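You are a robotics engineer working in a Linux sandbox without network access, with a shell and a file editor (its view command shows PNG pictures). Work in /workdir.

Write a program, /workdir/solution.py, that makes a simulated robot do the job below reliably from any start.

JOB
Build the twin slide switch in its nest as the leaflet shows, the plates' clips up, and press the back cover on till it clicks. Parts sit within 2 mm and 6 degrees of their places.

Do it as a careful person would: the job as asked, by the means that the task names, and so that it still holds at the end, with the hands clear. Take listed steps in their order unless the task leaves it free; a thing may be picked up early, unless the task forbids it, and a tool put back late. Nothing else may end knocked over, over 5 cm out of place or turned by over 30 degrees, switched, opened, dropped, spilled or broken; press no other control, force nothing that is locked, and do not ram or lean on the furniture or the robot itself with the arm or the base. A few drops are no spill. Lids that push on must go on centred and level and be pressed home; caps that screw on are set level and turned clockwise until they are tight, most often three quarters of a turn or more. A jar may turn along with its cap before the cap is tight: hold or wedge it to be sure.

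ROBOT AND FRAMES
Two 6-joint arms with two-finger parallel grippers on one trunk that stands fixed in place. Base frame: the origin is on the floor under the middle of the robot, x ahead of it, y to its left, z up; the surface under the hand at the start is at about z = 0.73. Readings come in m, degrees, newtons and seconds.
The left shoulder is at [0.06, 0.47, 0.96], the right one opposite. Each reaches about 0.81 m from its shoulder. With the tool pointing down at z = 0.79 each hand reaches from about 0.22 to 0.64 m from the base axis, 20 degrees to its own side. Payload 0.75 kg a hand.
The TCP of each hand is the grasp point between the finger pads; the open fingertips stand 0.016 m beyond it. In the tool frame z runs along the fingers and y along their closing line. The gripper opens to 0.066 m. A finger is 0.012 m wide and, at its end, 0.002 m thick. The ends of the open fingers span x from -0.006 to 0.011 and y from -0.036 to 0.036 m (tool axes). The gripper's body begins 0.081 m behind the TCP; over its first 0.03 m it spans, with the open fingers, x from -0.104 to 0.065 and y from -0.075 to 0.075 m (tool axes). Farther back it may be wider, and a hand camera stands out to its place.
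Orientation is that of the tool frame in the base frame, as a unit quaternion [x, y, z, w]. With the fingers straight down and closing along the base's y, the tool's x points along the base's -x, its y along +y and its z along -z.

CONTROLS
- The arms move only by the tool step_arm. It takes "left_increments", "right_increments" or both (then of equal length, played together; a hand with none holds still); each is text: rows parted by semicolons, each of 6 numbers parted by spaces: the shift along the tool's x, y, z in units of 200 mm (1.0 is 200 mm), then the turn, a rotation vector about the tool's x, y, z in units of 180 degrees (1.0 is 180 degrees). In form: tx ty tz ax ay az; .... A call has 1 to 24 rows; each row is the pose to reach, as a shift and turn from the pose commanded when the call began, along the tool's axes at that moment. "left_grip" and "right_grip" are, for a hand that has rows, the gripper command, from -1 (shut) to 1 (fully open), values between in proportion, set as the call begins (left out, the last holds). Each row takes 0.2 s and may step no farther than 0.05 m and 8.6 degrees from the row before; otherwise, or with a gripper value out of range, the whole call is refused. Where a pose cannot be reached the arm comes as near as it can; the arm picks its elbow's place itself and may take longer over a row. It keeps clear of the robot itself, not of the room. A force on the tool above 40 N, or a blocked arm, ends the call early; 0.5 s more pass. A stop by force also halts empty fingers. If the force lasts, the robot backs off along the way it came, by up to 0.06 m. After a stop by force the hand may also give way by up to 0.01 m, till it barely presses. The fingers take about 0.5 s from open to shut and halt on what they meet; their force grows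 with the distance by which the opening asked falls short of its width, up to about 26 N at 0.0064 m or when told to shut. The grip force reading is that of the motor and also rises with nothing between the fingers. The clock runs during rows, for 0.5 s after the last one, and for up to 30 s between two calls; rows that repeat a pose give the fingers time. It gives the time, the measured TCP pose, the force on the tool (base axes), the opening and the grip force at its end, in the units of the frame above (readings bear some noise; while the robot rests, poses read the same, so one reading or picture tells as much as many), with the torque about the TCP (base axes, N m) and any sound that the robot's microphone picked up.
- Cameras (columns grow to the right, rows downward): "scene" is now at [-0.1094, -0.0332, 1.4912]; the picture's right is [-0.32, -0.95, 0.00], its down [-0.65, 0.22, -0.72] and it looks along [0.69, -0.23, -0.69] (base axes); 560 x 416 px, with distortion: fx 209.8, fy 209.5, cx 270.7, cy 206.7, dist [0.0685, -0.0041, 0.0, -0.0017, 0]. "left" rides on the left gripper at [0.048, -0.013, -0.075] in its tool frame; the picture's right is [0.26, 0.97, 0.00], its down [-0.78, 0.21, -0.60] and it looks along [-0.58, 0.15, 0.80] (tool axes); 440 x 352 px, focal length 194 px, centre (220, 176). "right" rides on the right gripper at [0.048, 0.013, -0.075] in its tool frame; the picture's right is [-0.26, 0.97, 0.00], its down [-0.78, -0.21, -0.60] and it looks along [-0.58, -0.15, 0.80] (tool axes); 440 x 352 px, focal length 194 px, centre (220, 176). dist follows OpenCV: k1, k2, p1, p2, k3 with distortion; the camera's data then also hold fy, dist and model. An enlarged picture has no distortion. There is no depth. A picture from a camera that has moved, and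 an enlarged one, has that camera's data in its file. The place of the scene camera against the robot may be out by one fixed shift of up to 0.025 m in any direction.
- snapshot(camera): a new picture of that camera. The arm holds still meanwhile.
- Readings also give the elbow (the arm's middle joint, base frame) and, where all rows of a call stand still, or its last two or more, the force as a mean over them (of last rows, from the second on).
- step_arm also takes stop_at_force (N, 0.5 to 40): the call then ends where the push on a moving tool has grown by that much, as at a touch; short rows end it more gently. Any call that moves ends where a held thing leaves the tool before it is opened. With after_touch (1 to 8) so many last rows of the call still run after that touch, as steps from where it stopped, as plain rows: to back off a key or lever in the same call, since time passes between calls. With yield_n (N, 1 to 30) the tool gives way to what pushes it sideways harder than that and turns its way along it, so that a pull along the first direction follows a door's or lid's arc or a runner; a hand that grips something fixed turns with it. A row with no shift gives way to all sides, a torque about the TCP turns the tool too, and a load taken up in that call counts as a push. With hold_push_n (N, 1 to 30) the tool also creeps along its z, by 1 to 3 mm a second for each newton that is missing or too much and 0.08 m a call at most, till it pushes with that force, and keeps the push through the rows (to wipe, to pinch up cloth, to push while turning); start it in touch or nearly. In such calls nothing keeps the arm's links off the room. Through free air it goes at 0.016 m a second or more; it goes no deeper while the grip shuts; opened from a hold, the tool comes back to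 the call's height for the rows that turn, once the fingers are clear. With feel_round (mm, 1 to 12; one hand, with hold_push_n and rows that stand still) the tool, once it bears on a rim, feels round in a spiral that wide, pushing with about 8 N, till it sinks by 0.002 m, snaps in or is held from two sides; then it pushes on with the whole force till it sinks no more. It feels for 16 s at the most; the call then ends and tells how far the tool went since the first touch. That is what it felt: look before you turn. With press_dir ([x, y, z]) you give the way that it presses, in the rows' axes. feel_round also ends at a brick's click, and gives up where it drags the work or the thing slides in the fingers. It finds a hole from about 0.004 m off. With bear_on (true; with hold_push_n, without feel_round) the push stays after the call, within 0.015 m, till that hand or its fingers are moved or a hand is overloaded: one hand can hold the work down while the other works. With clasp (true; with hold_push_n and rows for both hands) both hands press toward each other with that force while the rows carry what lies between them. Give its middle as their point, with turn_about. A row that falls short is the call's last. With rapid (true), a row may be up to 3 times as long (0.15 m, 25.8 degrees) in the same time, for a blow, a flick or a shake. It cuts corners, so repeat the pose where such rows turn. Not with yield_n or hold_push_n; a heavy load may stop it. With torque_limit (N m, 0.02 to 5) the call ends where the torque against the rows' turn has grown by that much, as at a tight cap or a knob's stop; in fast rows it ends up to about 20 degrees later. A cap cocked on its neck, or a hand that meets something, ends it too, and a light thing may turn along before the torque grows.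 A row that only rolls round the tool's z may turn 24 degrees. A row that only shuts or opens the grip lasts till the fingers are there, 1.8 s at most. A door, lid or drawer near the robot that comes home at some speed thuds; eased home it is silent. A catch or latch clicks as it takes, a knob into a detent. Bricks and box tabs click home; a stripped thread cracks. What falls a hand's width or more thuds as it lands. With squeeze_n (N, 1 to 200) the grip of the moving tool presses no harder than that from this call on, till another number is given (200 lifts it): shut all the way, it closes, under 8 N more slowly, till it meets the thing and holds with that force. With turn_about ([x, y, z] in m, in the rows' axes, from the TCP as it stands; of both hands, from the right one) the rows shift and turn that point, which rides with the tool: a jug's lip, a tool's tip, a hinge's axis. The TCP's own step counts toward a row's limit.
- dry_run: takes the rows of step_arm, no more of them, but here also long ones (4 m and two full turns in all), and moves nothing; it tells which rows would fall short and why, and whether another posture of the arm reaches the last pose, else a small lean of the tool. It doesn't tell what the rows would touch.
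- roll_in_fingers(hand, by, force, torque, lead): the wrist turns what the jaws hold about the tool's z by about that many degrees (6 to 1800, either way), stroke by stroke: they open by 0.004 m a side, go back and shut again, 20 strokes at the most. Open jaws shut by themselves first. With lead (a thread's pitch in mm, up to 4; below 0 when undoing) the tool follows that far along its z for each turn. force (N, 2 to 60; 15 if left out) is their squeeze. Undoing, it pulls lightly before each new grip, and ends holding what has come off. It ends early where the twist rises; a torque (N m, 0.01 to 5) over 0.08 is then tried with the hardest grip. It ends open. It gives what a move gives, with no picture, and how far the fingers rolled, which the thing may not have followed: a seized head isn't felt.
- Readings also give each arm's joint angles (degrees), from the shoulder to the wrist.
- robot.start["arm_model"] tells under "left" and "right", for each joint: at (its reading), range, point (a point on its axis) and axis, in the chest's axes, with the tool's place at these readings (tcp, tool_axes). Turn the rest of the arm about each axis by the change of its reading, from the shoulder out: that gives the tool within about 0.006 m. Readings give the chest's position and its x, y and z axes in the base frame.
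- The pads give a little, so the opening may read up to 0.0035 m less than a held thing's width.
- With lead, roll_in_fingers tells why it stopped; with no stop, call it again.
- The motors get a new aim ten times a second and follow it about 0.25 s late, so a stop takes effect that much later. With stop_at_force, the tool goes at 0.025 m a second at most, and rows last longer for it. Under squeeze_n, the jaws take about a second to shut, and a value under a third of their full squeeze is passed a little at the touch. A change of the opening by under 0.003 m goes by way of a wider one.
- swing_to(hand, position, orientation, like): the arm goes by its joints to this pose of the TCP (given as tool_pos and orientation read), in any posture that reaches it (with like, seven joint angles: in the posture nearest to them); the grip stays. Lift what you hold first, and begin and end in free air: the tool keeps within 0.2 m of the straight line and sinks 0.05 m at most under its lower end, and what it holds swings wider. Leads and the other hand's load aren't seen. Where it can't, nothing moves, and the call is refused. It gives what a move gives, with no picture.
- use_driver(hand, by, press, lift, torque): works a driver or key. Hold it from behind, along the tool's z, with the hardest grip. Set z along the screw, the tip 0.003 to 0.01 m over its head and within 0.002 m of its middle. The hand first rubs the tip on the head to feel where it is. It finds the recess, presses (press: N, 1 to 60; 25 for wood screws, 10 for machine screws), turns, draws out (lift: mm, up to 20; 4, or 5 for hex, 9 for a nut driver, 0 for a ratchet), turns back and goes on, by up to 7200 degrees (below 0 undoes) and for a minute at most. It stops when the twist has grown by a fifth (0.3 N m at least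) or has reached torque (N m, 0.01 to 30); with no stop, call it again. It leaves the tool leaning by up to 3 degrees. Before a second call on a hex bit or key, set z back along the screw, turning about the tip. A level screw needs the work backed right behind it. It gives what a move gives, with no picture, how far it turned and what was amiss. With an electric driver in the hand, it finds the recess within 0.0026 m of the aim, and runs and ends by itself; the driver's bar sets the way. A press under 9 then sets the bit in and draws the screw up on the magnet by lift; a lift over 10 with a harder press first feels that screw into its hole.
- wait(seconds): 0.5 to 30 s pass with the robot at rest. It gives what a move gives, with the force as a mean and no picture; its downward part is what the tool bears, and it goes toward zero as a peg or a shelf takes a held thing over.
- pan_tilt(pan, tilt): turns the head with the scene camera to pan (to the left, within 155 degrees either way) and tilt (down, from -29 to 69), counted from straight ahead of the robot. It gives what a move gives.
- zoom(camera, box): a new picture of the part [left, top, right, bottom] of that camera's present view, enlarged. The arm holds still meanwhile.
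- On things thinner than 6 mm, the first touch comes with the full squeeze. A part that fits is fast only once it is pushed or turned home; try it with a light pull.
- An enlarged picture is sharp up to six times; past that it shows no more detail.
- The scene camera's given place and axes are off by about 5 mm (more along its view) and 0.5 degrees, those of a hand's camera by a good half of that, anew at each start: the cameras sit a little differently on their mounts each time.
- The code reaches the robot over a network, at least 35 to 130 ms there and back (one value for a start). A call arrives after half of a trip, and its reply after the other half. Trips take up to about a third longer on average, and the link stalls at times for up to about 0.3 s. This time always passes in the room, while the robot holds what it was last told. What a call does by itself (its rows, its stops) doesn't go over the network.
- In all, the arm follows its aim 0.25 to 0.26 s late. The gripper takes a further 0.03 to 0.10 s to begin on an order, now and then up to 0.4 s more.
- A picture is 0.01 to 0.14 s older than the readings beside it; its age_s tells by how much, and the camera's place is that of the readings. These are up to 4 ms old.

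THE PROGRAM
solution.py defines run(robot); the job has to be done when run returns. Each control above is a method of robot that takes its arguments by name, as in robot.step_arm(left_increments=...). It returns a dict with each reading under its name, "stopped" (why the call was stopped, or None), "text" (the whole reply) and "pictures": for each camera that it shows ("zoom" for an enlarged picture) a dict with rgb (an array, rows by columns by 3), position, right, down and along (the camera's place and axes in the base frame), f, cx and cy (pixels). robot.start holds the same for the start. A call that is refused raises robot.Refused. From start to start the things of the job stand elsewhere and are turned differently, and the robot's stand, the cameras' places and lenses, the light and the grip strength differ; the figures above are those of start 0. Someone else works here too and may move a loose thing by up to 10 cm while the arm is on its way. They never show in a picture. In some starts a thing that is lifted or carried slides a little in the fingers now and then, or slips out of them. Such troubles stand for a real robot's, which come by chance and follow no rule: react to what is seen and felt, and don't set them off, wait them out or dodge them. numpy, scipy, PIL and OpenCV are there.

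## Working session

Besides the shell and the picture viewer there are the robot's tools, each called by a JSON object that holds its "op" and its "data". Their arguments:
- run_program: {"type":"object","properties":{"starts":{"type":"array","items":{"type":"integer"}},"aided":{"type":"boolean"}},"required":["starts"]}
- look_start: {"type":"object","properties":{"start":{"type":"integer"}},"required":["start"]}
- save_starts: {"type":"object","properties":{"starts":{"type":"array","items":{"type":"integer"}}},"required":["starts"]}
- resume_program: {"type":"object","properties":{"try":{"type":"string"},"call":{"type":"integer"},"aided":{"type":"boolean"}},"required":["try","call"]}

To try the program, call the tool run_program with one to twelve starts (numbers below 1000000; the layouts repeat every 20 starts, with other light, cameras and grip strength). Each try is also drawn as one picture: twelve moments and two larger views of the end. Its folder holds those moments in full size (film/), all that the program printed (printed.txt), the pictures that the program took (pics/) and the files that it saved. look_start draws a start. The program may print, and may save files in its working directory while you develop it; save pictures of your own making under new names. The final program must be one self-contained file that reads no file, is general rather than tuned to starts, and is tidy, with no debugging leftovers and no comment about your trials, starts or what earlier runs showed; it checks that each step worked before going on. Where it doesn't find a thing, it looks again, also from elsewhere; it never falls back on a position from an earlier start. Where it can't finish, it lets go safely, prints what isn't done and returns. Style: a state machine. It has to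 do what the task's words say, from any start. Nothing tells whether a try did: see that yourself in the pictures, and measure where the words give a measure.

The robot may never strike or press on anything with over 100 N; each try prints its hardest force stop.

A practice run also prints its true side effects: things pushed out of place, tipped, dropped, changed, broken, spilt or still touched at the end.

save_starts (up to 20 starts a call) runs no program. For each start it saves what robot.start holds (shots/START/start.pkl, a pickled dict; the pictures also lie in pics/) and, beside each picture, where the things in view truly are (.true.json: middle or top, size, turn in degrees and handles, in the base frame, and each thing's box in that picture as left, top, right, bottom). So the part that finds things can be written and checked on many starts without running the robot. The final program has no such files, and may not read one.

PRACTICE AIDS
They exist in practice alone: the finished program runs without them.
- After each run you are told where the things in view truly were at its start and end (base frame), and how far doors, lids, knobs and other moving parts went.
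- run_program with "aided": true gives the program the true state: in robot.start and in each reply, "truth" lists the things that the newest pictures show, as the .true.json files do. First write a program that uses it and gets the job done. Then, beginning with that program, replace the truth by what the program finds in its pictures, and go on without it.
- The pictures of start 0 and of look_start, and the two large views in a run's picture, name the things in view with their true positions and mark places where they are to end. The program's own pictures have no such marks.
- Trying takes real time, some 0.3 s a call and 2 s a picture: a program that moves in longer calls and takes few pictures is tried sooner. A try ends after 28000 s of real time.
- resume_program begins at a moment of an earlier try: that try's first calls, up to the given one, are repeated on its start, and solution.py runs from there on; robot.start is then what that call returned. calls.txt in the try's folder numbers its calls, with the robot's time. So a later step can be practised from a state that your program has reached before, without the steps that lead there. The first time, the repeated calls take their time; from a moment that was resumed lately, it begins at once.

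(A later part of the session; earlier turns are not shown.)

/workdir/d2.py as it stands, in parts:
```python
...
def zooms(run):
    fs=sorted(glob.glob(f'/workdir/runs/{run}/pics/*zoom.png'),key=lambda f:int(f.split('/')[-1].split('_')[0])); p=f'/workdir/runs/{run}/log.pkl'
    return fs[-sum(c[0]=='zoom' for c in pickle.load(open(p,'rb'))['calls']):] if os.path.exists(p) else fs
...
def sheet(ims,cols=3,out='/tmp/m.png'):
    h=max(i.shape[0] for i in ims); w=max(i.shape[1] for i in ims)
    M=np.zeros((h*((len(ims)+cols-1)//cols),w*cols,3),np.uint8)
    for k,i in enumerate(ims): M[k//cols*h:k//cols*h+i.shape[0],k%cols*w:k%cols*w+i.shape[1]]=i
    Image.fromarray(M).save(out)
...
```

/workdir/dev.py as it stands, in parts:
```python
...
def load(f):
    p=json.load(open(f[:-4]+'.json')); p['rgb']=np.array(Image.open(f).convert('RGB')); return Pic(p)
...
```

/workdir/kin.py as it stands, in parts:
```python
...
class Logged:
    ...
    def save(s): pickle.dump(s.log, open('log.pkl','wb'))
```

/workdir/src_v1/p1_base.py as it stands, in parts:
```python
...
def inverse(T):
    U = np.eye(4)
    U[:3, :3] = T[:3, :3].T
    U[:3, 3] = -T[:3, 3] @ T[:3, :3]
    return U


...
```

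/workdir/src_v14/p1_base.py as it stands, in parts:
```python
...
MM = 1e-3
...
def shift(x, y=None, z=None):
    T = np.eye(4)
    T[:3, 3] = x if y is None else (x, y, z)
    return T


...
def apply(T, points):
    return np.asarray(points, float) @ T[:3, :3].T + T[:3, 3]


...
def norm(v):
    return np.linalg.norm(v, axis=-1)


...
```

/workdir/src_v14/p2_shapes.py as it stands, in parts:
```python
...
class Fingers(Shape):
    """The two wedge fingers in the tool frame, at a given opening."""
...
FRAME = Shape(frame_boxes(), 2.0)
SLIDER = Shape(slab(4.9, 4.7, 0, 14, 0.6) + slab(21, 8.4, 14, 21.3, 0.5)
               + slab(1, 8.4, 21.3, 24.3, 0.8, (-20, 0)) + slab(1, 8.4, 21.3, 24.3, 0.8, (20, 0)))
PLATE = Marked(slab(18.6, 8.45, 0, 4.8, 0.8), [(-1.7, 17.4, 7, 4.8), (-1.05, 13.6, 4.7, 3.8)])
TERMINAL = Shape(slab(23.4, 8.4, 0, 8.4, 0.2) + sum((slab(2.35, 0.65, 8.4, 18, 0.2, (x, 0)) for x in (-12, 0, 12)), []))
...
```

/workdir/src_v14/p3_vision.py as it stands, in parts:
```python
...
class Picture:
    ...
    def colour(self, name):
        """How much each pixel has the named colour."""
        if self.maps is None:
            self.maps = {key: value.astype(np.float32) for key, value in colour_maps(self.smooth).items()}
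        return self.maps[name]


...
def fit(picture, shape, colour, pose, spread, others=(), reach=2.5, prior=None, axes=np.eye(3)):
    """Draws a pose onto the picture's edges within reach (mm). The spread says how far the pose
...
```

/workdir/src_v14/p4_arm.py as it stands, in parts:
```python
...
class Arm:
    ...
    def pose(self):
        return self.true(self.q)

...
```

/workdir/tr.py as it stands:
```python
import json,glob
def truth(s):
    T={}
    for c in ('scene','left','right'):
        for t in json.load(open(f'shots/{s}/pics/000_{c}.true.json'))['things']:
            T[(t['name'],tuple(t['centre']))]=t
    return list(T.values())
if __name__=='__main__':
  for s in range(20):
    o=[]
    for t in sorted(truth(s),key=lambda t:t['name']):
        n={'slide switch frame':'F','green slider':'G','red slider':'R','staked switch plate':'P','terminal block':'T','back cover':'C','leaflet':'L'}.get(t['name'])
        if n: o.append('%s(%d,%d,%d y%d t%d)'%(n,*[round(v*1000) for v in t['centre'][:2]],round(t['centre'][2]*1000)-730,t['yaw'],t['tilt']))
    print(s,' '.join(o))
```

{"op": "run_program", "data": {"starts": [120003,120108,120210,120311,120414,120515,120617,120719,120800,120905,121006,121113]}}

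```text
start 120003: the program ran to its end; ended at 779 s after 433 calls; force stops 0; side effects: none; picture: runs/044_start120003/film.png
truly, at the start (base frame, m): slide switch frame middle [0.59, 0.296, 0.74], turned -119.0 degrees; green slider middle [0.505, 0.08, 0.742], turned -33.0 degrees; red slider middle [0.588, 0.145, 0.742], turned 111.0 degrees; staked switch plate middle [0.47, -0.148, 0.746], turned -83.0 degrees; terminal block middle [0.504, -0.312, 0.739], turned -156.0 degrees; staked switch plate middle [0.519, -0.162, 0.746], turned -88.0 degrees; terminal block middle [0.402, -0.091, 0.739], turned -66.0 degrees; back cover middle [0.304, -0.165, 0.742], turned 137.0 degrees
truly, at the end (base frame, m): slide switch frame middle [0.489, -0.03, 0.756], turned 90.0 degrees; green slider middle [0.471, -0.03, 0.748], turned -90.0 degrees; red slider middle [0.507, -0.03, 0.748], turned 90.0 degrees; terminal block middle [0.508, -0.03, 0.772], turned 90.0 degrees; terminal block middle [0.472, -0.03, 0.772], turned -90.0 degrees; back cover middle [0.489, -0.03, 0.763], turned 90.0 degrees; nest insert middle [0.465, -0.445, 0.737], turned -94.0 degrees; die spring middle [0.46, -0.745, 0.752], turned -90.0 degrees; die spring middle [0.46, -0.81, 0.752], turned -90.0 degrees
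the switch plate does not sit right yet
the switch plate does not sit right yet
The switch is built and its cover has clicked home.

start 120108: the program ran to its end; ended at 701 s after 445 calls; force stops 0; side effects: none; picture: runs/044_start120108/film.png
truly, at the start (base frame, m): slide switch frame middle [0.323, -0.017, 0.74], turned 106.0 degrees; green slider middle [0.611, 0.421, 0.742], turned 148.0 degrees; red slider middle [0.476, 0.267, 0.742], turned -11.0 degrees; staked switch plate middle [0.471, -0.005, 0.746], turned -90.0 degrees; terminal block middle [0.395, 0.11, 0.739], turned -141.0 degrees; staked switch plate middle [0.515, -0.004, 0.746], turned -79.0 degrees; terminal block middle [0.57, 0.165, 0.739], turned 132.0 degrees; back cover middle [0.502, -0.136, 0.742], turned 128.0 degrees; leaflet middle [0.755, 0.146, 0.863], turned -78.0 degrees; nest insert middle [0.465, -0.295, 0.737], turned -94.0 degrees
truly, at the end (base frame, m): slide switch frame middle [0.49, 0.12, 0.756], turned 90.0 degrees; green slider middle [0.471, 0.119, 0.748], turned 90.0 degrees; red slider middle [0.508, 0.12, 0.748], turned 90.0 degrees; staked switch plate middle [0.508, 0.12, 0.76], turned -90.0 degrees; terminal block middle [0.508, 0.12, 0.772], turned -90.0 degrees; staked switch plate middle [0.472, 0.119, 0.76], turned -90.0 degrees; terminal block middle [0.472, 0.12, 0.772], turned 90.0 degrees; back cover middle [0.49, 0.12, 0.763], turned -90.0 degrees; die spring middle [0.46, -0.595, 0.752], turned -90.0 degrees; die spring middle [0.46, -0.66, 0.752], turned -90.0 degrees; nest insert middle [0.465, -0.295, 0.737], turned -94.0 degrees
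the switch plate does not sit right yet
The switch is built and its cover has clicked home.

start 120210: the program ran to its end; ended at 828 s after 457 calls; force stops 0; side effects: none; picture: runs/044_start120210/film.png
truly, at the start (base frame, m): slide switch frame middle [0.356, 0.07, 0.74], turned 65.0 degrees; green slider middle [0.395, 0.251, 0.742], turned -99.0 degrees; red slider middle [0.465, 0.116, 0.742], turned -77.0 degrees; staked switch plate middle [0.471, -0.105, 0.746], turned -90.0 degrees; terminal block middle [0.619, -0.131, 0.739], turned 12.0 degrees; staked switch plate middle [0.519, -0.105, 0.746], turned -90.0 degrees; terminal block middle [0.341, -0.098, 0.739], turned -150.0 degrees; back cover middle [0.56, -0.28, 0.742], turned -71.0 degrees; nest insert middle [0.465, -0.395, 0.737], turned -94.0 degrees; guide pillar middle [0.65, -0.34, 0.78], turned -90.0 degrees; guide pillar middle [0.65, -0.38, 0.78], turned -90.0 degrees; staking punch middle [0.65, -0.42, 0.758], turned -90.0 degrees
truly, at the end (base frame, m): slide switch frame middle [0.49, 0.02, 0.756], turned 90.0 degrees; green slider middle [0.471, 0.02, 0.748], turned -90.0 degrees; red slider middle [0.508, 0.02, 0.748], turned -90.0 degrees; staked switch plate middle [0.508, 0.02, 0.76], turned -90.0 degrees; terminal block middle [0.508, 0.02, 0.772], turned 90.0 degrees; staked switch plate middle [0.472, 0.02, 0.76], turned -90.0 degrees; terminal block middle [0.472, 0.02, 0.772], turned 90.0 degrees; back cover middle [0.49, 0.02, 0.763], turned -90.0 degrees; die spring middle [0.46, -0.695, 0.752], turned -90.0 degrees; nest insert middle [0.465, -0.395, 0.737], turned -94.0 degrees; die spring middle [0.46, -0.76, 0.752],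 turned -90.0 degrees
the switch plate does not sit right yet
the switch plate does not sit right yet
The switch is built and its cover has clicked home.

start 120311: the program ran to its end; ended at 621 s after 381 calls; force stops 0; side effects: none; picture: runs/044_start120311/film.png
truly, at the start (base frame, m): slide switch frame middle [0.605, 0.277, 0.74], turned 93.0 degrees; green slider middle [0.466, 0.36, 0.742], turned 162.0 degrees; red slider middle [0.423, 0.305, 0.742], turned -78.0 degrees; staked switch plate middle [0.483, 0.083, 0.743], turned -99.0 degrees; terminal block middle [0.542, -0.146, 0.739], turned -124.0 degrees; staked switch plate middle [0.519, 0.095, 0.746], turned -90.0 degrees; terminal block middle [0.576, 0.13, 0.739], turned -85.0 degrees; back cover middle [0.386, 0.135, 0.742], turned 35.0 degrees; nest insert middle [0.465, -0.195, 0.737], turned -94.0 degrees; guide pillar middle [0.65, -0.14, 0.78], turned -90.0 degrees; leaflet middle [0.772, 0.304, 0.863], turned -87.0 degrees; guide pillar middle [0.65, -0.18, 0.78], turned -90.0 degrees; staking punch middle [0.65, -0.22, 0.758], turned -90.0 degrees; staking punch middle [0.65, -0.26, 0.758], turned -90.0 degrees
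truly, at the end (base frame, m): slide switch frame middle [0.49, 0.22, 0.756], turned -90.0 degrees; green slider middle [0.471, 0.221, 0.748], turned 90.0 degrees; red slider middle [0.508, 0.219, 0.748], turned 90.0 degrees; staked switch plate middle [0.472, 0.221, 0.76], turned -90.0 degrees; terminal block middle [0.472, 0.22, 0.772], turned 90.0 degrees; staked switch plate middle [0.508, 0.219, 0.76], turned -90.0 degrees; terminal block middle [0.508, 0.22, 0.772], turned -90.0 degrees; back cover middle [0.49, 0.22, 0.763], turned 90.0 degrees; die spring middle [0.46, -0.56, 0.752], turned -90.0 degrees; die spring middle [0.46, -0.495, 0.752], turned -90.0 degrees; punch plate middle [0.56, -0.535, 0.743], turned -87.0 degrees
The switch is built and its cover has clicked home.

start 120414: the program ran to its end; ended at 704 s after 394 calls; force stops 0; side effects: none; picture: runs/044_start120414/film.png
truly, at the start (base frame, m): slide switch frame middle [0.571, 0.126, 0.74], turned 164.0 degrees; green slider middle [0.548, 0.382, 0.742], turned 85.0 degrees; red slider middle [0.353, 0.179, 0.742], turned 119.0 degrees; staked switch plate middle [0.471, -0.105, 0.746], turned -90.0 degrees; terminal block middle [0.585, -0.23, 0.739], turned 151.0 degrees; staked switch plate middle [0.519, -0.105, 0.746], turned -90.0 degrees; terminal block middle [0.402, 0.054, 0.739], turned -35.0 degrees; back cover middle [0.351, -0.23, 0.742], turned -23.0 degrees
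truly, at the end (base frame, m): slide switch frame middle [0.49, 0.02, 0.756], turned -90.0 degrees; green slider middle [0.472, 0.02, 0.748], turned 90.0 degrees; red slider middle [0.508, 0.02, 0.748], turned -90.0 degrees; staked switch plate middle [0.472, 0.021, 0.76], turned -90.0 degrees; terminal block middle [0.473, 0.02, 0.772], turned -90.0 degrees; staked switch plate middle [0.508, 0.02, 0.76], turned -90.0 degrees; terminal block middle [0.508, 0.02, 0.772], turned -90.0 degrees; back cover middle [0.49, 0.02, 0.763], turned 90.0 degrees; die spring middle [0.46, -0.695, 0.752], turned -90.0 degrees; nest insert middle [0.465, -0.395, 0.737], turned -94.0 degrees; die spring middle [0.46, -0.76, 0.752], turned -90.0 degrees
the switch plate does not sit right yet
The switch is built and its cover has clicked home.

start 120515: the program ran to its end; ended at 649 s after 381 calls; force stops 0; side effects: none; picture: runs/044_start120515/film.png
truly, at the start (base frame, m): slide switch frame middle [0.283, 0.128, 0.74], turned 15.0 degrees; green slider middle [0.554, 0.331, 0.742], turned 149.0 degrees; red slider middle [0.545, 0.15, 0.742], turned -141.0 degrees; staked switch plate middle [0.484, -0.117, 0.738], turned -94.0 degrees; terminal block middle [0.326, -0.151, 0.739], turned -123.0 degrees; staked switch plate middle [0.519, -0.105, 0.746], turned -90.0 degrees; terminal block middle [0.509, -0.219, 0.739], turned 167.0 degrees; back cover middle [0.317, -0.033, 0.742], turned 109.0 degrees; nest insert middle [0.465, -0.395, 0.737], turned -94.0 degrees
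truly, at the end (base frame, m): slide switch frame middle [0.49, 0.02, 0.756], turned -90.0 degrees; green slider middle [0.472, 0.021, 0.748], turned 90.0 degrees; red slider middle [0.508, 0.02, 0.748], turned 90.0 degrees; staked switch plate middle [0.473, 0.021, 0.76], turned -90.0 degrees; terminal block middle [0.508, 0.02, 0.772], turned 90.0 degrees; terminal block middle [0.473, 0.02, 0.772], turned -90.0 degrees; back cover middle [0.49, 0.02, 0.763], turned 90.0 degrees; die spring middle [0.46, -0.695, 0.752], turned -90.0 degrees; nest insert middle [0.465, -0.395, 0.737], turned -94.0 degrees; die spring middle [0.46, -0.76, 0.752], turned -90.0 degrees
The switch is built and its cover has clicked home.

start 120617: the program ran to its end; ended at 810 s after 464 calls; force stops 0; side effects: none; picture: runs/044_start120617/film.png
truly, at the start (base frame, m): slide switch frame middle [0.394, 0.32, 0.74], turned -167.0 degrees; green slider middle [0.583, 0.335, 0.742], turned 167.0 degrees; red slider middle [0.408, 0.057, 0.742], turned -94.0 degrees; staked switch plate middle [0.487, -0.119, 0.738], turned -92.0 degrees; terminal block middle [0.601, 0.103, 0.739], turned 147.0 degrees; staked switch plate middle [0.519, -0.105, 0.746], turned -90.0 degrees; terminal block middle [0.517, -0.209, 0.739], turned 144.0 degrees; back cover middle [0.408, -0.283, 0.742], turned -157.0 degrees; nest insert middle [0.465, -0.395, 0.737], turned -94.0 degrees
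truly, at the end (base frame, m): slide switch frame middle [0.49, 0.019, 0.756], turned -90.0 degrees; green slider middle [0.472, 0.019, 0.748], turned 90.0 degrees; red slider middle [0.509, 0.018, 0.748], turned -89.0 degrees; terminal block middle [0.473, 0.019, 0.772], turned 90.0 degrees; terminal block middle [0.508, 0.02, 0.772], turned -90.0 degrees; back cover middle [0.49, 0.019, 0.763], turned -90.0 degrees; die spring middle [0.46, -0.695, 0.752], turned -90.0 degrees; nest insert middle [0.465, -0.395, 0.737], turned -94.0 degrees; die spring middle [0.46, -0.76, 0.752], turned -90.0 degrees
the switch plate does not sit right yet
The switch is built and its cover has clicked home.

start 120719: the program ran to its end; ended at 797 s after 477 calls; force stops 0; side effects: none; picture: runs/044_start120719/film.png
truly, at the start (base frame, m): slide switch frame middle [0.413, 0.018, 0.74], turned -120.0 degrees; green slider middle [0.376, 0.172, 0.742], turned 109.0 degrees; red slider middle [0.501, 0.059, 0.742], turned -158.0 degrees; staked switch plate middle [0.487, -0.211, 0.738], turned -92.0 degrees; terminal block middle [0.401, -0.219, 0.739], turned 86.0 degrees; staked switch plate middle [0.52, -0.22, 0.746], turned -91.0 degrees; terminal block middle [0.582, -0.129, 0.739], turned -63.0 degrees; back cover middle [0.512, -0.376, 0.742], turned 87.0 degrees; guide pillar middle [0.65, -0.44, 0.78], turned -90.0 degrees; nest insert middle [0.465, -0.495, 0.737], turned -94.0 degrees; guide pillar middle [0.65, -0.48, 0.78], turned -90.0 degrees; staking punch middle [0.65, -0.52, 0.758], turned -90.0 degrees; leaflet middle [0.769, -0.032, 0.863], turned -106.0 degrees
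truly, at the end (base frame, m): slide switch frame middle [0.49, -0.08, 0.756], turned 90.0 degrees; green slider middle [0.471, -0.08, 0.748], turned 90.0 degrees; red slider middle [0.508, -0.081, 0.748], turned 90.0 degrees; terminal block middle [0.507, -0.08, 0.772], turned -90.0 degrees; terminal block middle [0.472, -0.08, 0.772], turned -90.0 degrees; back cover middle [0.49, -0.08, 0.763], turned 90.0 degrees; nest insert middle [0.465, -0.495, 0.737], turned -94.0 degrees; die spring middle [0.46, -0.795, 0.752], turned -90.0 degrees
The switch is built and its cover has clicked home.

start 120800: the program ran to its end; ended at 837 s after 468 calls; force stops 0; side effects: none; picture: runs/044_start120800/film.png
truly, at the start (base frame, m): slide switch frame middle [0.368, 0.173, 0.74], turned 2.0 degrees; green slider middle [0.574, 0.241, 0.738], turned -120.0 degrees; red slider middle [0.54, 0.102, 0.742], turned 35.0 degrees; staked switch plate middle [0.484, -0.096, 0.742], turned -77.0 degrees; terminal block middle [0.473, 0.142, 0.739], turned -177.0 degrees; staked switch plate middle [0.519, -0.105, 0.746], turned -90.0 degrees; terminal block middle [0.592, -0.293, 0.739], turned 67.0 degrees; back cover middle [0.3, -0.075, 0.742], turned -18.0 degrees; nest insert middle [0.465, -0.395, 0.737], turned -94.0 degrees; leaflet middle [0.73, -0.033, 0.863], turned -95.0 degrees; guide pillar middle [0.65, -0.34, 0.78], turned -90.0 degrees
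truly, at the end (base frame, m): slide switch frame middle [0.49, 0.02, 0.756], turned -90.0 degrees; green slider middle [0.472, 0.02, 0.748], turned -90.0 degrees; red slider middle [0.508, 0.02, 0.748], turned -90.0 degrees; staked switch plate middle [0.472, 0.02, 0.76], turned -90.0 degrees; terminal block middle [0.508, 0.02, 0.772], turned 90.0 degrees; terminal block middle [0.472, 0.019, 0.772], turned 90.0 degrees; back cover middle [0.49, 0.02, 0.763], turned 90.0 degrees; die spring middle [0.46, -0.695, 0.752], turned -90.0 degrees; nest insert middle [0.465, -0.395, 0.737], turned -94.0 degrees; die spring middle [0.46, -0.76, 0.752], turned -90.0 degrees
the switch plate does not sit right yet
The switch is built and its cover has clicked home.

start 120905: the program ran to its end; ended at 731 s after 431 calls; force stops 0; side effects: none; picture: runs/044_start120905/film.png
truly, at the start (base frame, m): slide switch frame middle [0.257, 0.137, 0.74], turned -173.0 degrees; green slider middle [0.459, 0.322, 0.742], turned 149.0 degrees; red slider middle [0.557, -0.015, 0.742], turned -12.0 degrees; staked switch plate middle [0.472, -0.111, 0.746], turned -86.0 degrees; terminal block middle [0.351, 0.013, 0.739], turned -102.0 degrees; staked switch plate middle [0.519, -0.105, 0.746], turned -90.0 degrees; terminal block middle [0.326, -0.114, 0.739], turned -81.0 degrees; back cover middle [0.542, -0.221, 0.742], turned 134.0 degrees; nest insert middle [0.465, -0.395, 0.737], turned -94.0 degrees; guide pillar middle [0.65, -0.34, 0.78], turned -90.0 degrees; guide pillar middle [0.65, -0.38, 0.78], turned -90.0 degrees; staking punch middle [0.65, -0.42, 0.758], turned -90.0 degrees
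truly, at the end (base frame, m): slide switch frame middle [0.489, 0.02, 0.756], turned 90.0 degrees; green slider middle [0.471, 0.02, 0.748], turned -90.0 degrees; terminal block middle [0.508, 0.02, 0.772], turned -90.0 degrees; terminal block middle [0.471, 0.02, 0.772], turned -90.0 degrees; back cover middle [0.489, 0.02, 0.763], turned 90.0 degrees; die spring middle [0.46, -0.695, 0.752], turned -90.0 degrees; nest insert middle [0.465, -0.395, 0.737], turned -94.0 degrees; die spring middle [0.46, -0.76, 0.752], turned -90.0 degrees
The switch is built and its cover has clicked home.

start 121006: the program ran to its end; ended at 951 s after 542 calls; force stops 0; side effects: none; picture: runs/044_start121006/film.png
truly, at the start (base frame, m): slide switch frame middle [0.379, -0.151, 0.74], turned 7.0 degrees; green slider middle [0.486, 0.077, 0.745], turned -30.0 degrees; red slider middle [0.554, 0.188, 0.742], turned 102.0 degrees; staked switch plate middle [0.481, -0.049, 0.743], turned -83.0 degrees; terminal block middle [0.365, -0.244, 0.739], turned -30.0 degrees; staked switch plate middle [0.518, -0.046, 0.746], turned -92.0 degrees; terminal block middle [0.363, 0.069, 0.739], turned 139.0 degrees; back cover middle [0.502, -0.206, 0.742], turned -103.0 degrees; nest insert middle [0.465, -0.345, 0.737], turned -94.0 degrees; guide pillar middle [0.65, -0.29, 0.78], turned -90.0 degrees; guide pillar middle [0.65, -0.33, 0.78], turned -90.0 degrees; staking punch middle [0.65, -0.37, 0.758], turned -90.0 degrees; staking punch middle [0.65, -0.41, 0.758], turned -90.0 degrees
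truly, at the end (base frame, m): slide switch frame middle [0.49, 0.07, 0.756], turned 90.0 degrees; green slider middle [0.471, 0.071, 0.748], turned 90.0 degrees; red slider middle [0.508, 0.07, 0.748], turned 90.0 degrees; terminal block middle [0.472, 0.07, 0.772], turned -90.0 degrees; terminal block middle [0.508, 0.071, 0.772], turned -90.0 degrees; back cover middle [0.49, 0.07, 0.763], turned 90.0 degrees; die spring middle [0.46, -0.645, 0.752], turned -90.0 degrees; die spring middle [0.46, -0.71, 0.752], turned -90.0 degrees; nest insert middle [0.465, -0.345, 0.737], turned -94.0 degrees
the switch plate does not sit right yet
The switch is built and its cover has clicked home.

start 121113: the program ran to its end; ended at 889 s after 503 calls; force stops 0; side effects: none; picture: runs/044_start121113/film.png
truly, at the start (base frame, m): slide switch frame middle [0.505, 0.199, 0.74], turned 163.0 degrees; green slider middle [0.522, 0.133, 0.737], turned 176.0 degrees; red slider middle [0.621, 0.142, 0.742], turned 97.0 degrees; staked switch plate middle [0.485, -0.059, 0.738], turned -92.0 degrees; terminal block middle [0.304, 0.043, 0.739], turned -94.0 degrees; staked switch plate middle [0.519, -0.055, 0.746], turned -90.0 degrees; terminal block middle [0.385, 0.086, 0.739], turned 41.0 degrees; back cover middle [0.589, -0.169, 0.742], turned -39.0 degrees
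truly, at the end (base frame, m): slide switch frame middle [0.49, 0.07, 0.756], turned -90.0 degrees; green slider middle [0.471, 0.07, 0.748], turned -90.0 degrees; red slider middle [0.508, 0.07, 0.748], turned -90.0 degrees; staked switch plate middle [0.472, 0.07, 0.76], turned -90.0 degrees; terminal block middle [0.507, 0.07, 0.772], turned -90.0 degrees; staked switch plate middle [0.507, 0.071, 0.76], turned -90.0 degrees; terminal block middle [0.472, 0.071, 0.772], turned -90.0 degrees; back cover middle [0.49, 0.07, 0.763], turned 90.0 degrees; die spring middle [0.46, -0.645, 0.752], turned -90.0 degrees; die spring middle [0.46, -0.71, 0.752], turned -90.0 degrees; nest insert middle [0.465, -0.345, 0.737], turned -94.0 degrees
The switch is built and its cover has clicked home.
```

```bash
cd /workdir; cp -r src src_v15; cp solution.py solution_044.py.bak; grep -il thud runs/044*/calls.txt; cut -d' ' -f4- runs/044*/calls.txt | sort | uniq -c | sort -rn | head; sed -n 245,265p runs/043_start111506/calls.txt; ls runs/043_start111506/pics | sed -n 100,125p | tr '\n' ' '; cat runs/043_start111506/pics/003_zoom.json; cat d2.py; cat multi.py
```

```text
   1900 step_arm
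   1484 swing_to
    988 wait
    980 zoom
     12 snapshot
     12 pan_tilt
245 404.4 s swing_to
246 405.1 s swing_to
247 405.9 s swing_to
248 406.7 s swing_to
249 407.4 s swing_to
250 412.9 s step_arm
251 418.2 s step_arm
252 419.3 s wait
253 419.4 s zoom
254 425.7 s step_arm
255 431.1 s step_arm
256 436.5 s step_arm
257 441.8 s step_arm
258 443.4 s step_arm
259 446.0 s step_arm
260 447.1 s wait
261 447.1 s zoom
262 453.6 s step_arm
263 456.7 s step_arm
264 462.1 s step_arm
265 465.7 s step_arm
267_zoom.png 270_zoom.json 270_zoom.png 276_zoom.json 276_zoom.png 288_zoom.json 288_zoom.png 297_zoom.json 297_zoom.png 304_zoom.json 304_zoom.png 307_zoom.json 307_zoom.png 315_zoom.json 315_zoom.png 320_zoom.json 320_zoom.png 334_zoom.json 334_zoom.png 337_zoom.json 337_zoom.png 344_zoom.json 344_zoom.png 348_zoom.json 348_zoom.png 354_zoom.json {"position": [0.2734, 0.1376, 1.1185], "right": [-0.254, 0.9671, 0.0119], "down": [0.7802, 0.1976, 0.5934], "along": [0.5716, 0.16, -0.8048], "f": 276.5, "cx": 226.4, "cy": 185.3, "age_s": 0.034}import os
def dbg(*a): pass
for _f in ('p1_base','p2_shapes','p3_vision','p4_arm','p5_plan','p6_job'):
    if os.path.exists(f'/workdir/src/{_f}.py'): exec(compile(open(f'/workdir/src/{_f}.py').read(),_f,'exec'))
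import json,glob,pickle,time,sys
from PIL import Image
np.set_printoptions(precision=2, suppress=True, linewidth=200)
def raw(f):
    p=json.load(open(f[:-4]+'.json')); p['rgb']=np.array(Image.open(f).convert('RGB')); return p
def load(f): return Picture(raw(f))
def zooms(run):
    fs=sorted(glob.glob(f'/workdir/runs/{run}/pics/*zoom.png'),key=lambda f:int(f.split('/')[-1].split('_')[0])); p=f'/workdir/runs/{run}/log.pkl'
    return fs[-sum(c[0]=='zoom' for c in pickle.load(open(p,'rb'))['calls']):] if os.path.exists(p) else fs
class Stub:
    def __init__(s,run):
        s.L=pickle.load(open(f'/workdir/runs/{run}/log.pkl','rb')); s.start=dict(s.L['calls'][0][2],pictures={c:raw(f'/workdir/runs/{run}/pics/000_{c}.png') for c in('left','right','scene')})
def draw(pic,items,scale=1.0,gain=1.3,text='',others=()):
    im=cv2.resize((255*(pic.rgb/255.)**(1/gain)).astype(np.uint8),None,fx=scale,fy=scale,interpolation=cv2.INTER_CUBIC)
    for k,(sh,T) in enumerate(items):
        P,E,w,_=edges_in_view(pic,sh,T,[o for j,o in enumerate(items) if j!=k]+list(others))
        for p,ww in zip(pic.pixels(apply(T,P)),w):
            cv2.circle(im,tuple((((p+.5)*scale-.5)*16).astype(int)),10,[(255,0,255),(255,255,0),(0,80,255)][k%3] if ww==1 else (0,255,255),-1,cv2.LINE_AA,4)
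    cv2.putText(im,text,(3,14),0,.45,(0,0,0),3); cv2.putText(im,text,(3,14),0,.45,(255,255,255),1)
    return im
def sheet(ims,cols=3,out='/tmp/m.png'):
    h=max(i.shape[0] for i in ims); w=max(i.shape[1] for i in ims)
    M=np.zeros((h*((len(ims)+cols-1)//cols),w*cols,3),np.uint8)
    for k,i in enumerate(ims): M[k//cols*h:k//cols*h+i.shape[0],k%cols*w:k%cols*w+i.shape[1]]=i
    Image.fromarray(M).save(out)
def tint(pic):
    cols={'green':(0,255,0),'red':(255,0,0),'brown':(200,130,0),'dark':(0,0,255),'pale':(255,255,255),'mat':(0,70,40)}
    return np.clip(sum(pic.colour(k)[...,None]*np.array(c) for k,c in cols.items()),0,255).astype(np.uint8)
exec(open('/workdir/tr.py').read().split('if __name')[0])
def trace(*a): pass
# python3 multi.py RUN@tag ... : overlays from several runs (best-quality fit of each shape)
from d2 import *
def sh(n): return Fingers(n[1]) if isinstance(n,tuple) else globals()[n]
ims=[]; W=int(os.environ.get('W',420)); G=float(os.environ.get('G',1.3))
for a in sys.argv[1:]:
    run,tag=a.split('@'); tag=int(tag); run=run if 'start' in run else run.replace('_','_start'); L=pickle.load(open(f'runs/{run}/log.pkl','rb'))
    Zs=dict(zip([n for n,c in enumerate(L['calls']) if c[0]=='zoom'],zooms(run)))
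    pic=load(Zs[tag]); rs=[r for r in L['fits'] if r['tag']==tag]
    fits={str(r['shape']):r for r in (rs if os.environ.get('LAST') else sorted(rs,key=lambda r:r['q']))} if not os.environ.get('RAW') else {}
    im=(255*(pic.rgb/255.)**(1/G)).astype(np.uint8); s=W/im.shape[1]; im=cv2.resize(im,None,fx=s,fy=s,interpolation=cv2.INTER_CUBIC); txt=a[4:]
    for k,r in enumerate(fits.values()):
        pic.pose=r['cam']; others=[(sh(n),T) for n,T in r['others']]
        P,E,w,_=edges_in_view(pic,sh(r['shape']),r['pose'],others)
        for p in pic.pixels(apply(r['pose'],P)):
            cv2.circle(im,tuple((((p+.5)*s-.5)*16).astype(int)),10,[(255,0,255),(255,0,0),(0,255,255),(255,255,0)][k%4],-1,cv2.LINE_AA,4)
        txt+=' %s%.2f'%(str(r['shape'])[:2],r['q'])
    cv2.putText(im,txt,(3,14),0,.45,(0,0,0),3); cv2.putText(im,txt,(3,14),0,.45,(255,255,255),1); ims.append(im)
if os.path.exists('/tmp/m.png'): os.remove('/tmp/m.png')
sheet(ims,min(len(ims),int(os.environ.get('C',1700//W))))
```

```bash
cd /workdir && cat > a_.py <<'E'
import pickle,glob,re,numpy as np
rows=[]
for f in sorted(glob.glob('runs/03[6-9]_*/log.pkl')+glob.glob('runs/043_*/log.pkl')):
    L=pickle.load(open(f,'rb')); c=None; eng=False; n_c=0
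    for n,t in L['notes']:
        if t.startswith('GRIP'): eng=False
        if t.startswith('ENGAGE'): eng=True
        if t.startswith('CENTRE'): n_c=0
        if 'CENTRE off' in t: c=float(t.split()[2]); n_c+=1
        if 'SEATED switch' in t:
            a=np.array(re.findall(r'-?\d+\.?\d*(?:e[-+]\d+)?',t.split('[')[1]),float)
            rows.append((c,a[0],eng,n_c))
R=np.array(rows,float)
for e in (1,0):
    r=R[(R[:,2]==e)&(abs(R[:,1])<3)]
    print('engage',e,len(r),'felt sd %.2f seen mean %.2f sd %.2f corr %.2f'%(r[:,0].std(),r[:,1].mean(),r[:,1].std(),np.corrcoef(r[:,0],r[:,1])[0,1]),[int((abs(r[:,1])>t).sum()) for t in (.4,.5,.6,.7,.8,1)], 'sweeps',np.bincount(r[:,3].astype(int)))
    for k in (1,2,3):
        s=r[np.minimum(r[:,3],3)==k]; print('  n',k,len(s),'mean %.2f sd %.2f'%((s[:,1]-s[:,0]).mean(),(s[:,1]-s[:,0]).std()))
rows=[]
for f in sorted(glob.glob('runs/039_*/log.pkl')+glob.glob('runs/043_*/log.pkl')):
    L=pickle.load(open(f,'rb'))
    print(f[5:20],[re.sub(r'\s+',' ',t.split('[')[1][:-1]).split()[:2] for n,t in L['notes'] if 'COVER q' in t])
E
python3 a_.py | tr -d "'"
```

```text
engage 1 134 felt sd 0.21 seen mean 0.06 sd 0.50 corr 0.29 [53, 35, 25, 16, 12, 5] sweeps [ 0 44 22 34 18  8  6  2]
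  n 1 44 mean -0.01 sd 0.37
  n 2 22 mean 0.05 sd 0.39
  n 3 68 mean 0.17 sd 0.55
engage 0 0 felt sd nan seen mean nan sd nan corr nan [0, 0, 0, 0, 0, 0] sweeps []
  n 1 0 mean nan sd nan
  n 2 0 mean nan sd nan
  n 3 0 mean nan sd nan
039_start100407 [[-0.44, 0.52], [0.41, -0.7], [-0.15, -0.]]
039_start101509 [[0.26, -0.26], [0.02, -0.18]]
039_start102612 [[-0.48, -0.25], [0.53, 0.59], [-0.56, -0.3], [0.46, 0.59]]
039_start103713 [[0.05, 0.03], [-0.48, 0.34]]
039_start104815 [[-0., -0.67], [-0.56, 0.25], [-0.56, 0.24], [-0.08, 0.01]]
039_start105916 [[-0.06, -0.61], [-0.27, 0.1]]
039_start106018 [[0.25, 0.13], [-0.18, 0.37]]
039_start107108 [[-0.53, -0.07], [0.2, -0.11]]
039_start96000/ [[-0.32, 0.42], [-0.62, 0.12], [0.01, -0.38]]
039_start97101/ [[0.36, -0.01], [-0.59, 0.09]]
039_start98204/ [[-0.01, 0.11], [-0.57, -0.38], [0.43, 0.38]]
039_start99306/ [[-0.18, 0.11], [-0.46, 0.31]]
043_start111000 [[-0.11, 0.28], [0.17, 0.16]]
043_start111101 [[-0., -0.08], [-0.12, -0.02]]
043_start111202 [[-0.19, 0.56], [-0.49, 0.26]]
043_start111304 [[0.31, 0.09], [-0.2, -0.19]]
043_start111405 [[0.23, -0.42], [-0.45, -0.24]]
043_start111506 [[0.04, 0.], [-0.42, 0.24]]
043_start111607 [[-0.47, 0.71], [0.49, -0.54], [-0.19, 0.11]]
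043_start111709 [[0.07, -0.04], [-0.07, -0.11]]
043_start111812 [[-0.09, -0.22], [-0.25, -0.28]]
043_start111913 [[-0.07, 0.63], [0.27, -0.36]]
043_start112016 [[0.52, -0.1], [-0.29, -0.41]]
043_start112118 [[-0.29, 0.58], [-0.63, 0.22], [-0.57, 0.17]]
numpy/_core/_methods.py:222: RuntimeWarning: Degrees of freedom <= 0 for slice
  ret = _var(a, axis=axis, dtype=dtype, out=out, ddof=ddof,
numpy/_core/_methods.py:180: RuntimeWarning: invalid value encountered in divide
  arrmean = um.true_divide(arrmean, div, out=arrmean,
numpy/_core/_methods.py:214: RuntimeWarning: invalid value encountered in scalar divide
  ret = ret.dtype.type(ret / rcount)
/workdir/a_.py:16: RuntimeWarning: Mean of empty slice.
  print('engage',e,len(r),'felt sd %.2f seen mean %.2f sd %.2f corr %.2f'%(r[:,0].std(),r[:,1].mean(),r[:,1].std(),np.corrcoef(r[:,0],r[:,1])[0,1]),[int((abs(r[:,1])>t).sum()) for t in (.4,.5,.6,.7,.8,1)], 'sweeps',np.bincount(r[:,3].astype(int)))
numpy/_core/_methods.py:144: RuntimeWarning: invalid value encountered in scalar divide
  ret = ret.dtype.type(ret / rcount)
numpy/lib/_function_base_impl.py:571: RuntimeWarning: Mean of empty slice.
  avg = a.mean(axis, **keepdims_kw)
numpy/_core/_methods.py:136: RuntimeWarning: invalid value encountered in divide
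  ret = um.true_divide(
numpy/lib/_function_base_impl.py:3057: RuntimeWarning: Degrees of freedom <= 0 for slice
  c = cov(x, y, rowvar, dtype=dtype)
numpy/lib/_function_base_impl.py:2914: RuntimeWarning: divide by zero encountered in divide
  c *= np.true_divide(1, fact)
numpy/lib/_function_base_impl.py:2914: RuntimeWarning: invalid value encountered in multiply
  c *= np.true_divide(1, fact)
/workdir/a_.py:18: RuntimeWarning: Mean of empty slice.
  s=r[np.minimum(r[:,3],3)==k]; print('  n',k,len(s),'mean %.2f sd %.2f'%((s[:,1]-s[:,0]).mean(),(s[:,1]-s[:,0]).std()))
```

```bash
cd /workdir && cat > clips.py <<'E'
# python3 clips.py RUN... : the picture taken after the second plate was let go (unaided tries) -> /tmp/m.png
from d2 import *
ims=[]
for run in sys.argv[1:]:
    C=[l.split() for l in open(f'runs/{run}/calls.txt')]; C=[(float(c[1]),c[3]) for c in C]
    Zs=dict(zip([i for i,c in enumerate(C) if c[1]=='zoom'],zooms(run)))
    hits=[i for i in Zs if i>50 and [c[1] for c in C[i-3:i]]==['step_arm','step_arm','wait'] and C[i-4][1]!='swing_to' and C[i-2][0]-C[i-3][0]<2.9
          and any(C[j][1]=='step_arm' and C[j-1][1]=='step_arm' and C[j+1][1]=='wait' and 5.1<C[j][0]-C[j-1][0]<5.8 and 5.1<C[j-1][0]-C[j-2][0]<6.2 and all(c[1]=='step_arm' for c in C[j+3:i-1]) for j in range(i-16,i-4))]
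    if not hits: print(run,'none'); continue
    pic=load(Zs[hits[-1]]); im=(255*(pic.rgb/255.)**(1/1.3)).astype(np.uint8); h,w=im.shape[:2]
    m=cv2.GaussianBlur(pic.colour('red')+pic.colour('green'),(0,0),w/10); v,u=np.unravel_index(m.argmax(),m.shape)
    r=int(0.27*w); u=int(np.clip((u+w/2)/2,r,w-r)); v=int(np.clip((v+h/2)/2,r,h-r))
    im=cv2.resize(im[v-r:v+r,u-r:u+r],(400,400),interpolation=cv2.INTER_CUBIC)
    cv2.putText(im,run[9:],(3,14),0,.5,(0,0,0),3); cv2.putText(im,run[9:],(3,14),0,.5,(255,255,255),1); ims.append(im); print(run,len(hits),end='; ')
sheet(ims,4)
E
python3 clips.py $(ls runs | grep '^044_')
```

```text
044_start120003 3; 044_start120108 3; 044_start120210 3; 044_start120311 2; 044_start120414 3; 044_start120515 2; 044_start120617 3; 044_start120719 2; 044_start120800 3; 044_start120905 2; 044_start121006 3; 044_start121113 2; 
```

View /tmp/m.png

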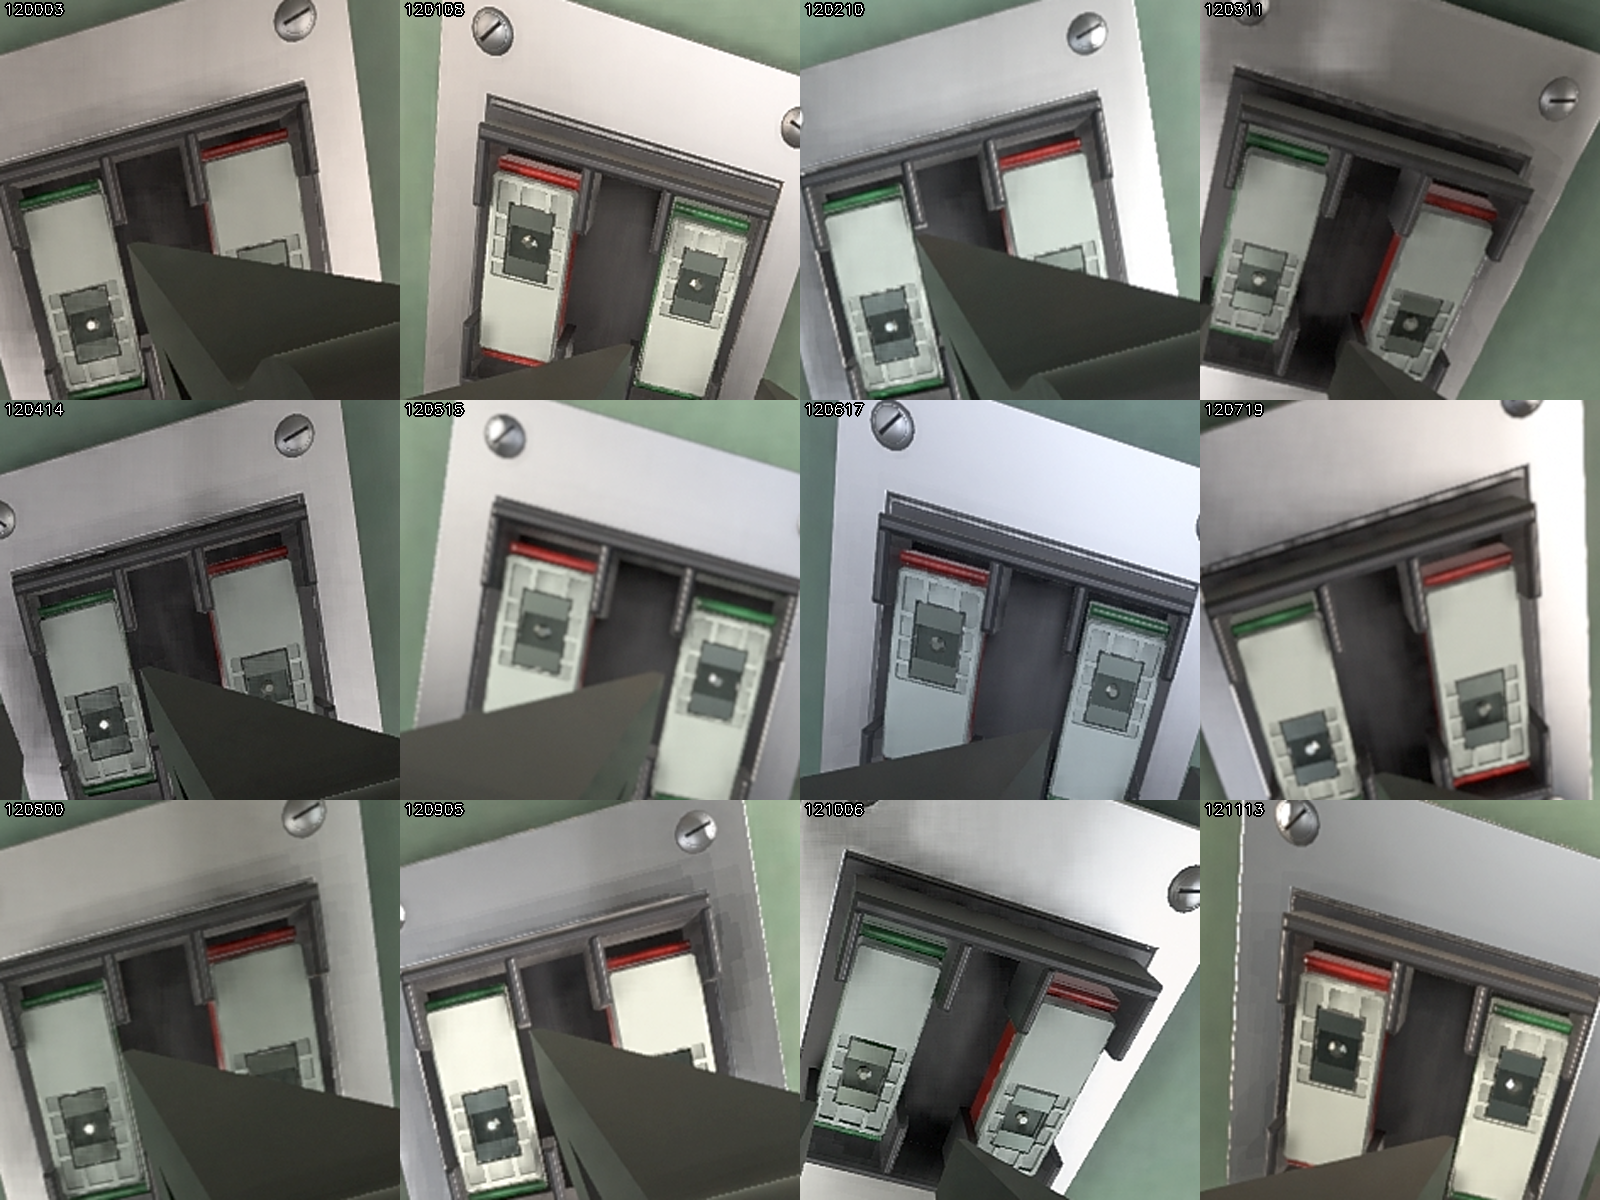

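```bash
cd /workdir && export OMP_NUM_THREADS=1 OPENBLAS_NUM_THREADS=1 && cat > a_.py <<'E'
from d2 import *
def sh(n): return Fingers(n[1]) if isinstance(n,tuple) else globals()[n]
for run in sys.argv[1:]:
    L=pickle.load(open(f'runs/{run}/log.pkl','rb'))
    Zs=dict(zip([n for n,c in enumerate(L['calls']) if c[0]=='zoom'],zooms(run)))
    S=[(n,t.split()[1]) for n,t in L['notes'] if 'SEATED' in t]
    first=[n for n,k in S if k=='switch'][0]; last=[n for n,k in S if k=='terminal'][-1]
    out={18:'',-18:''}
    for r in L['fits']:
        if r['shape']=='FRAME' and r['kind']=='fit' and first<=r['tag']<last:
            pic=load(Zs[r['tag']]); pic.pose=r['cam']; F=r['pose']
            oth=[(sh(n),T) for n,T in r['others']]
            for ac,col in((18,'red'),(-18,'green')):
                seat=F@shift(0,ac*MM,(27.6-15.8)*MM)
                there=[(s,T) for s,T in oth if norm((T-seat)[:2,3])<6*MM and abs((T-seat)[2,3])<25*MM]
                insp=(r['tag'],'switch') in S
                if any(s is TERMINAL for s,T in there) or (r['tag'],'terminal') in S and ac==18: continue
                if not any(s is PLATE and abs((T-seat)[2,3])<3*MM for s,T in there) and not insp: continue
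                o=[(s,T) for s,T in oth if not any(T is T2 for _,T2 in there)]+[(FRAME,F)]
                f=fit(pic,PLATE,'pale',seat,(2,2,.05,.05,.05,2),o,1.5)
                if f.quality<.55 or f.seen<.4: continue
                g=fit(pic,SLIDER,col,f.pose@shift(0,0,-22*MM),(1,1,.05,.05,.05,1),o+[(PLATE,f.pose)],1.0)
                a=lambda T:apply(inverse(F),T[:3,3])[0]/MM
                out[ac]+=' %d%s:%.1f/%.1f'%(r['tag'],'*' if insp else '',a(f.pose),a(g.pose))
    print(run[9:],'f',out[18]); print('       n',out[-18])
E
python3 a_.py $(ls runs | grep '^043_')
```

```text
111000 f  236*:-0.5/-0.3 282:-0.7/-0.9 288:-0.7/-0.2 298:-0.2/-0.9 305*:-0.7/-0.8
       n  298:-0.3/-0.7 305*:0.5/0.8 323:0.0/0.2 329:0.3/0.5 337:0.7/1.0
111101 f  202*:0.5/0.1 248:0.4/0.3 267*:0.3/0.4
       n  263:-0.1/0.0 267*:-0.1/0.0 284:-0.3/-0.2 290:-0.3/-0.3 298:-0.2/-0.2
111202 f  211*:0.4/0.2 269:-0.0/0.2 275:-0.8/-0.5 285:0.7/0.9 290*:0.7/0.8
       n  285:1.3/0.8 290*:0.1/-0.0 306:0.3/0.0 312:0.3/0.1
111304 f  174*:0.7/0.6 191:0.4/0.4 197:0.4/0.4 208:0.6/0.6 216*:0.5/0.7 230:0.6/0.7 236*:0.6/0.6
       n  216*:0.8/0.9 230:-0.2/-0.2 236*:0.3/0.4 253:0.5/0.5 259:0.6/0.6 268:1.0/1.5
111405 f  257*:-1.0/-1.2 271:-0.2/-0.3 276*:-0.1/-0.2 295:0.3/1.1 301:1.1/1.2 316:0.9/1.0 323*:0.8/0.8
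       n  316:1.0/1.0 323*:-0.0/-0.1 342:0.1/-0.2 348:0.1/-0.2 356:0.2/-0.2
111506 f  261*:-0.5/-0.6 308:-0.2/-0.3 314:-0.2/-0.4 323:-0.0/-0.2 328*:-0.1/-0.0
       n  323:0.5/0.5 328*:-0.8/-0.7 344:-0.9/-1.1 350:-0.9/-1.0 358:-1.1/-1.2
111607 f  203*:0.6/0.8 262:0.9/0.9 268:0.8/0.8 278:0.9/0.8 282*:0.8/0.7
       n  278:-0.2/-0.2 282*:-0.1/0.0 337:-0.9/-1.0 343:-0.9/-0.7 351:-0.8/-0.8
111709 f  239*:-0.3/-0.5 284:0.2/0.2 290:0.3/0.3 306*:0.3/0.4
       n  301:-0.8/-0.8 306*:0.4/0.7 324:0.3/0.4 330:0.3/0.5 338:0.3/0.4
111812 f  205*:-0.5/-0.2 248:-0.1/-0.5 254:-1.2/-1.2 265:-0.5/-0.6 269*:-0.6/-0.6
       n  265:0.2/0.4 269*:0.6/0.6 300:1.1/1.4
111913 f  266*:0.4/0.5 313:-0.4/-0.7 319:0.0/-0.0 329:0.2/0.1 333*:0.4/0.1
       n  329:0.1/-0.0 333*:0.4/0.5 351:0.8/0.9 357:0.7/0.9 365:-0.3/-0.1
112016 f  217*:0.3/0.5 258:-0.2/-0.0 264:-0.2/-0.1 273:-0.0/0.1 279*:-0.2/-0.1
       n  217*:-0.4/-0.0 273:-0.5/-0.5 279*:0.3/0.1
112118 f  226*:-0.9/-1.0 240:-0.3/0.1 249*:0.2/0.1 296:0.3/0.4 302:0.6/0.4 315*:0.5/0.5
       n  311:-0.2/-0.2 315*:-0.2/-0.1 332:-0.2/-0.1 338:-1.0/-1.1 346:-0.4/-0.7
```

```bash
cd /workdir && export OMP_NUM_THREADS=1 OPENBLAS_NUM_THREADS=1 && cat > b_.py <<'E'
from d2 import *
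rows=[]
for f in sorted(glob.glob('runs/03[6-9]_*/log.pkl')+glob.glob('runs/043_*/log.pkl')):
    L=pickle.load(open(f,'rb'))
    cov=[x for c in L['calls'][::-1] for x in c[2].get('truth',[]) if 'frame' in x['name']]
    y0=round((cov[0]['centre'][1]*1e3+80)/50)*50-80
    S={n:t.split()[1] for n,t in L['notes'] if 'SEATED' in t}
    by={}
    for r in L['fits']: by.setdefault(r['tag'],{})[(str(r['shape']),r['kind'])]=r
    for n,d in by.items():
        if ('NEST','fit') not in d: continue
        N=d['NEST','fit']['pose']; T=L['calls'][n][2].get('truth',[])
        for key,name,code in ((('FRAME','fit'),'frame',0),(('PLATE','measure'),'switch plate',1),(('COVER','fit'),'cover',2),(('TERMINAL','measure'),'terminal',3)):
            if key not in d or code==1 and S.get(n)!='switch' or code==3 and S.get(n)!='terminal': continue
            r=d[key]; p=r['pose'][:3,3]; m=(p-apply(N,(0,0,.0188)))[:2]/MM
            t=[np.array(x['centre'][:2])*1e3-(490,y0) for x in T if name in x['name']]
            t=[v for v in t if norm(v-m)<4]
            if not t: continue
            e=r['cam'][:3,3]-p
            stage=sum(k<=n and v!='x' for k,v in S.items())
            rows.append((code,*m,*t[0],e[0]/e[2],e[1]/e[2],e[2],S.get(n)=='switch',hash(f)%1000*1000+n,r['q']))
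R=np.array(rows,float); np.save('/tmp/R.npy',R)
def reg(y,Xs,label):
    A=np.c_[np.ones(len(y)),np.array(Xs).T]; c=np.linalg.lstsq(A,y,rcond=None)[0]; res=y-A@c
    se=np.sqrt(np.diag(inverse(A.T@A))*res.var())
    print(label,len(y),'coef',c,'se',se,'sd %.2f -> %.2f'%(np.sqrt(max((y**2).mean()-1/12,0)),np.sqrt(max(res.var()-1/12,0))))
for code,name in enumerate(('frame','plate','cover','terminal')):
    for sel,lab in ((R[:,8]==1,'insp'),(R[:,8]==0,'other')):
        r=R[(R[:,0]==code)&sel]
        if len(r)<5: continue
        reg(r[:,2]-r[:,4],[r[:,6],r[:,2]],name+' y '+lab)
        reg(r[:,1]-r[:,3],[r[:,5]],name+' x '+lab)
r=R[R[:,0]==1]; print(np.histogram(r[:,6],bins=np.arange(-1,1.1,.2))[0])
E
python3 b_.py
```

```text
frame y insp 134 coef [ 0.09 -0.23  0.2 ] se [0.03 0.15 0.1 ] sd 0.28 -> 0.24
frame x insp 134 coef [0.01 0.32] se [0.04 0.25] sd 0.38 -> 0.38
frame y other 1277 coef [ 0.16 -0.1   0.06] se [0.01 0.06 0.04] sd 0.36 -> 0.32
frame x other 1277 coef [-0.04  0.05] se [0.01 0.06] sd 0.41 -> 0.41
plate y insp 134 coef [-0.02 -1.26  0.45] se [0.04 0.17 0.05] sd 0.57 -> 0.35
plate x insp 134 coef [-0.06 -0.52] se [0.03 0.32] sd 0.13 -> 0.09
cover y other 57 coef [0.1  0.9  0.14] se [0.04 0.55 0.11] sd 0.12 -> 0.00
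cover x other 57 coef [-0.11 -0.24] se [0.34 0.97] sd 0.16 -> 0.16
terminal y other 120 coef [ 0.06 -1.36  0.55] se [0.05 0.24 0.05] sd 0.72 -> 0.43
terminal x other 120 coef [-0.09  0.14] se [0.06 0.62] sd 0.17 -> 0.15
[ 0  0  2 40 49 18 23  2  0  0]
```

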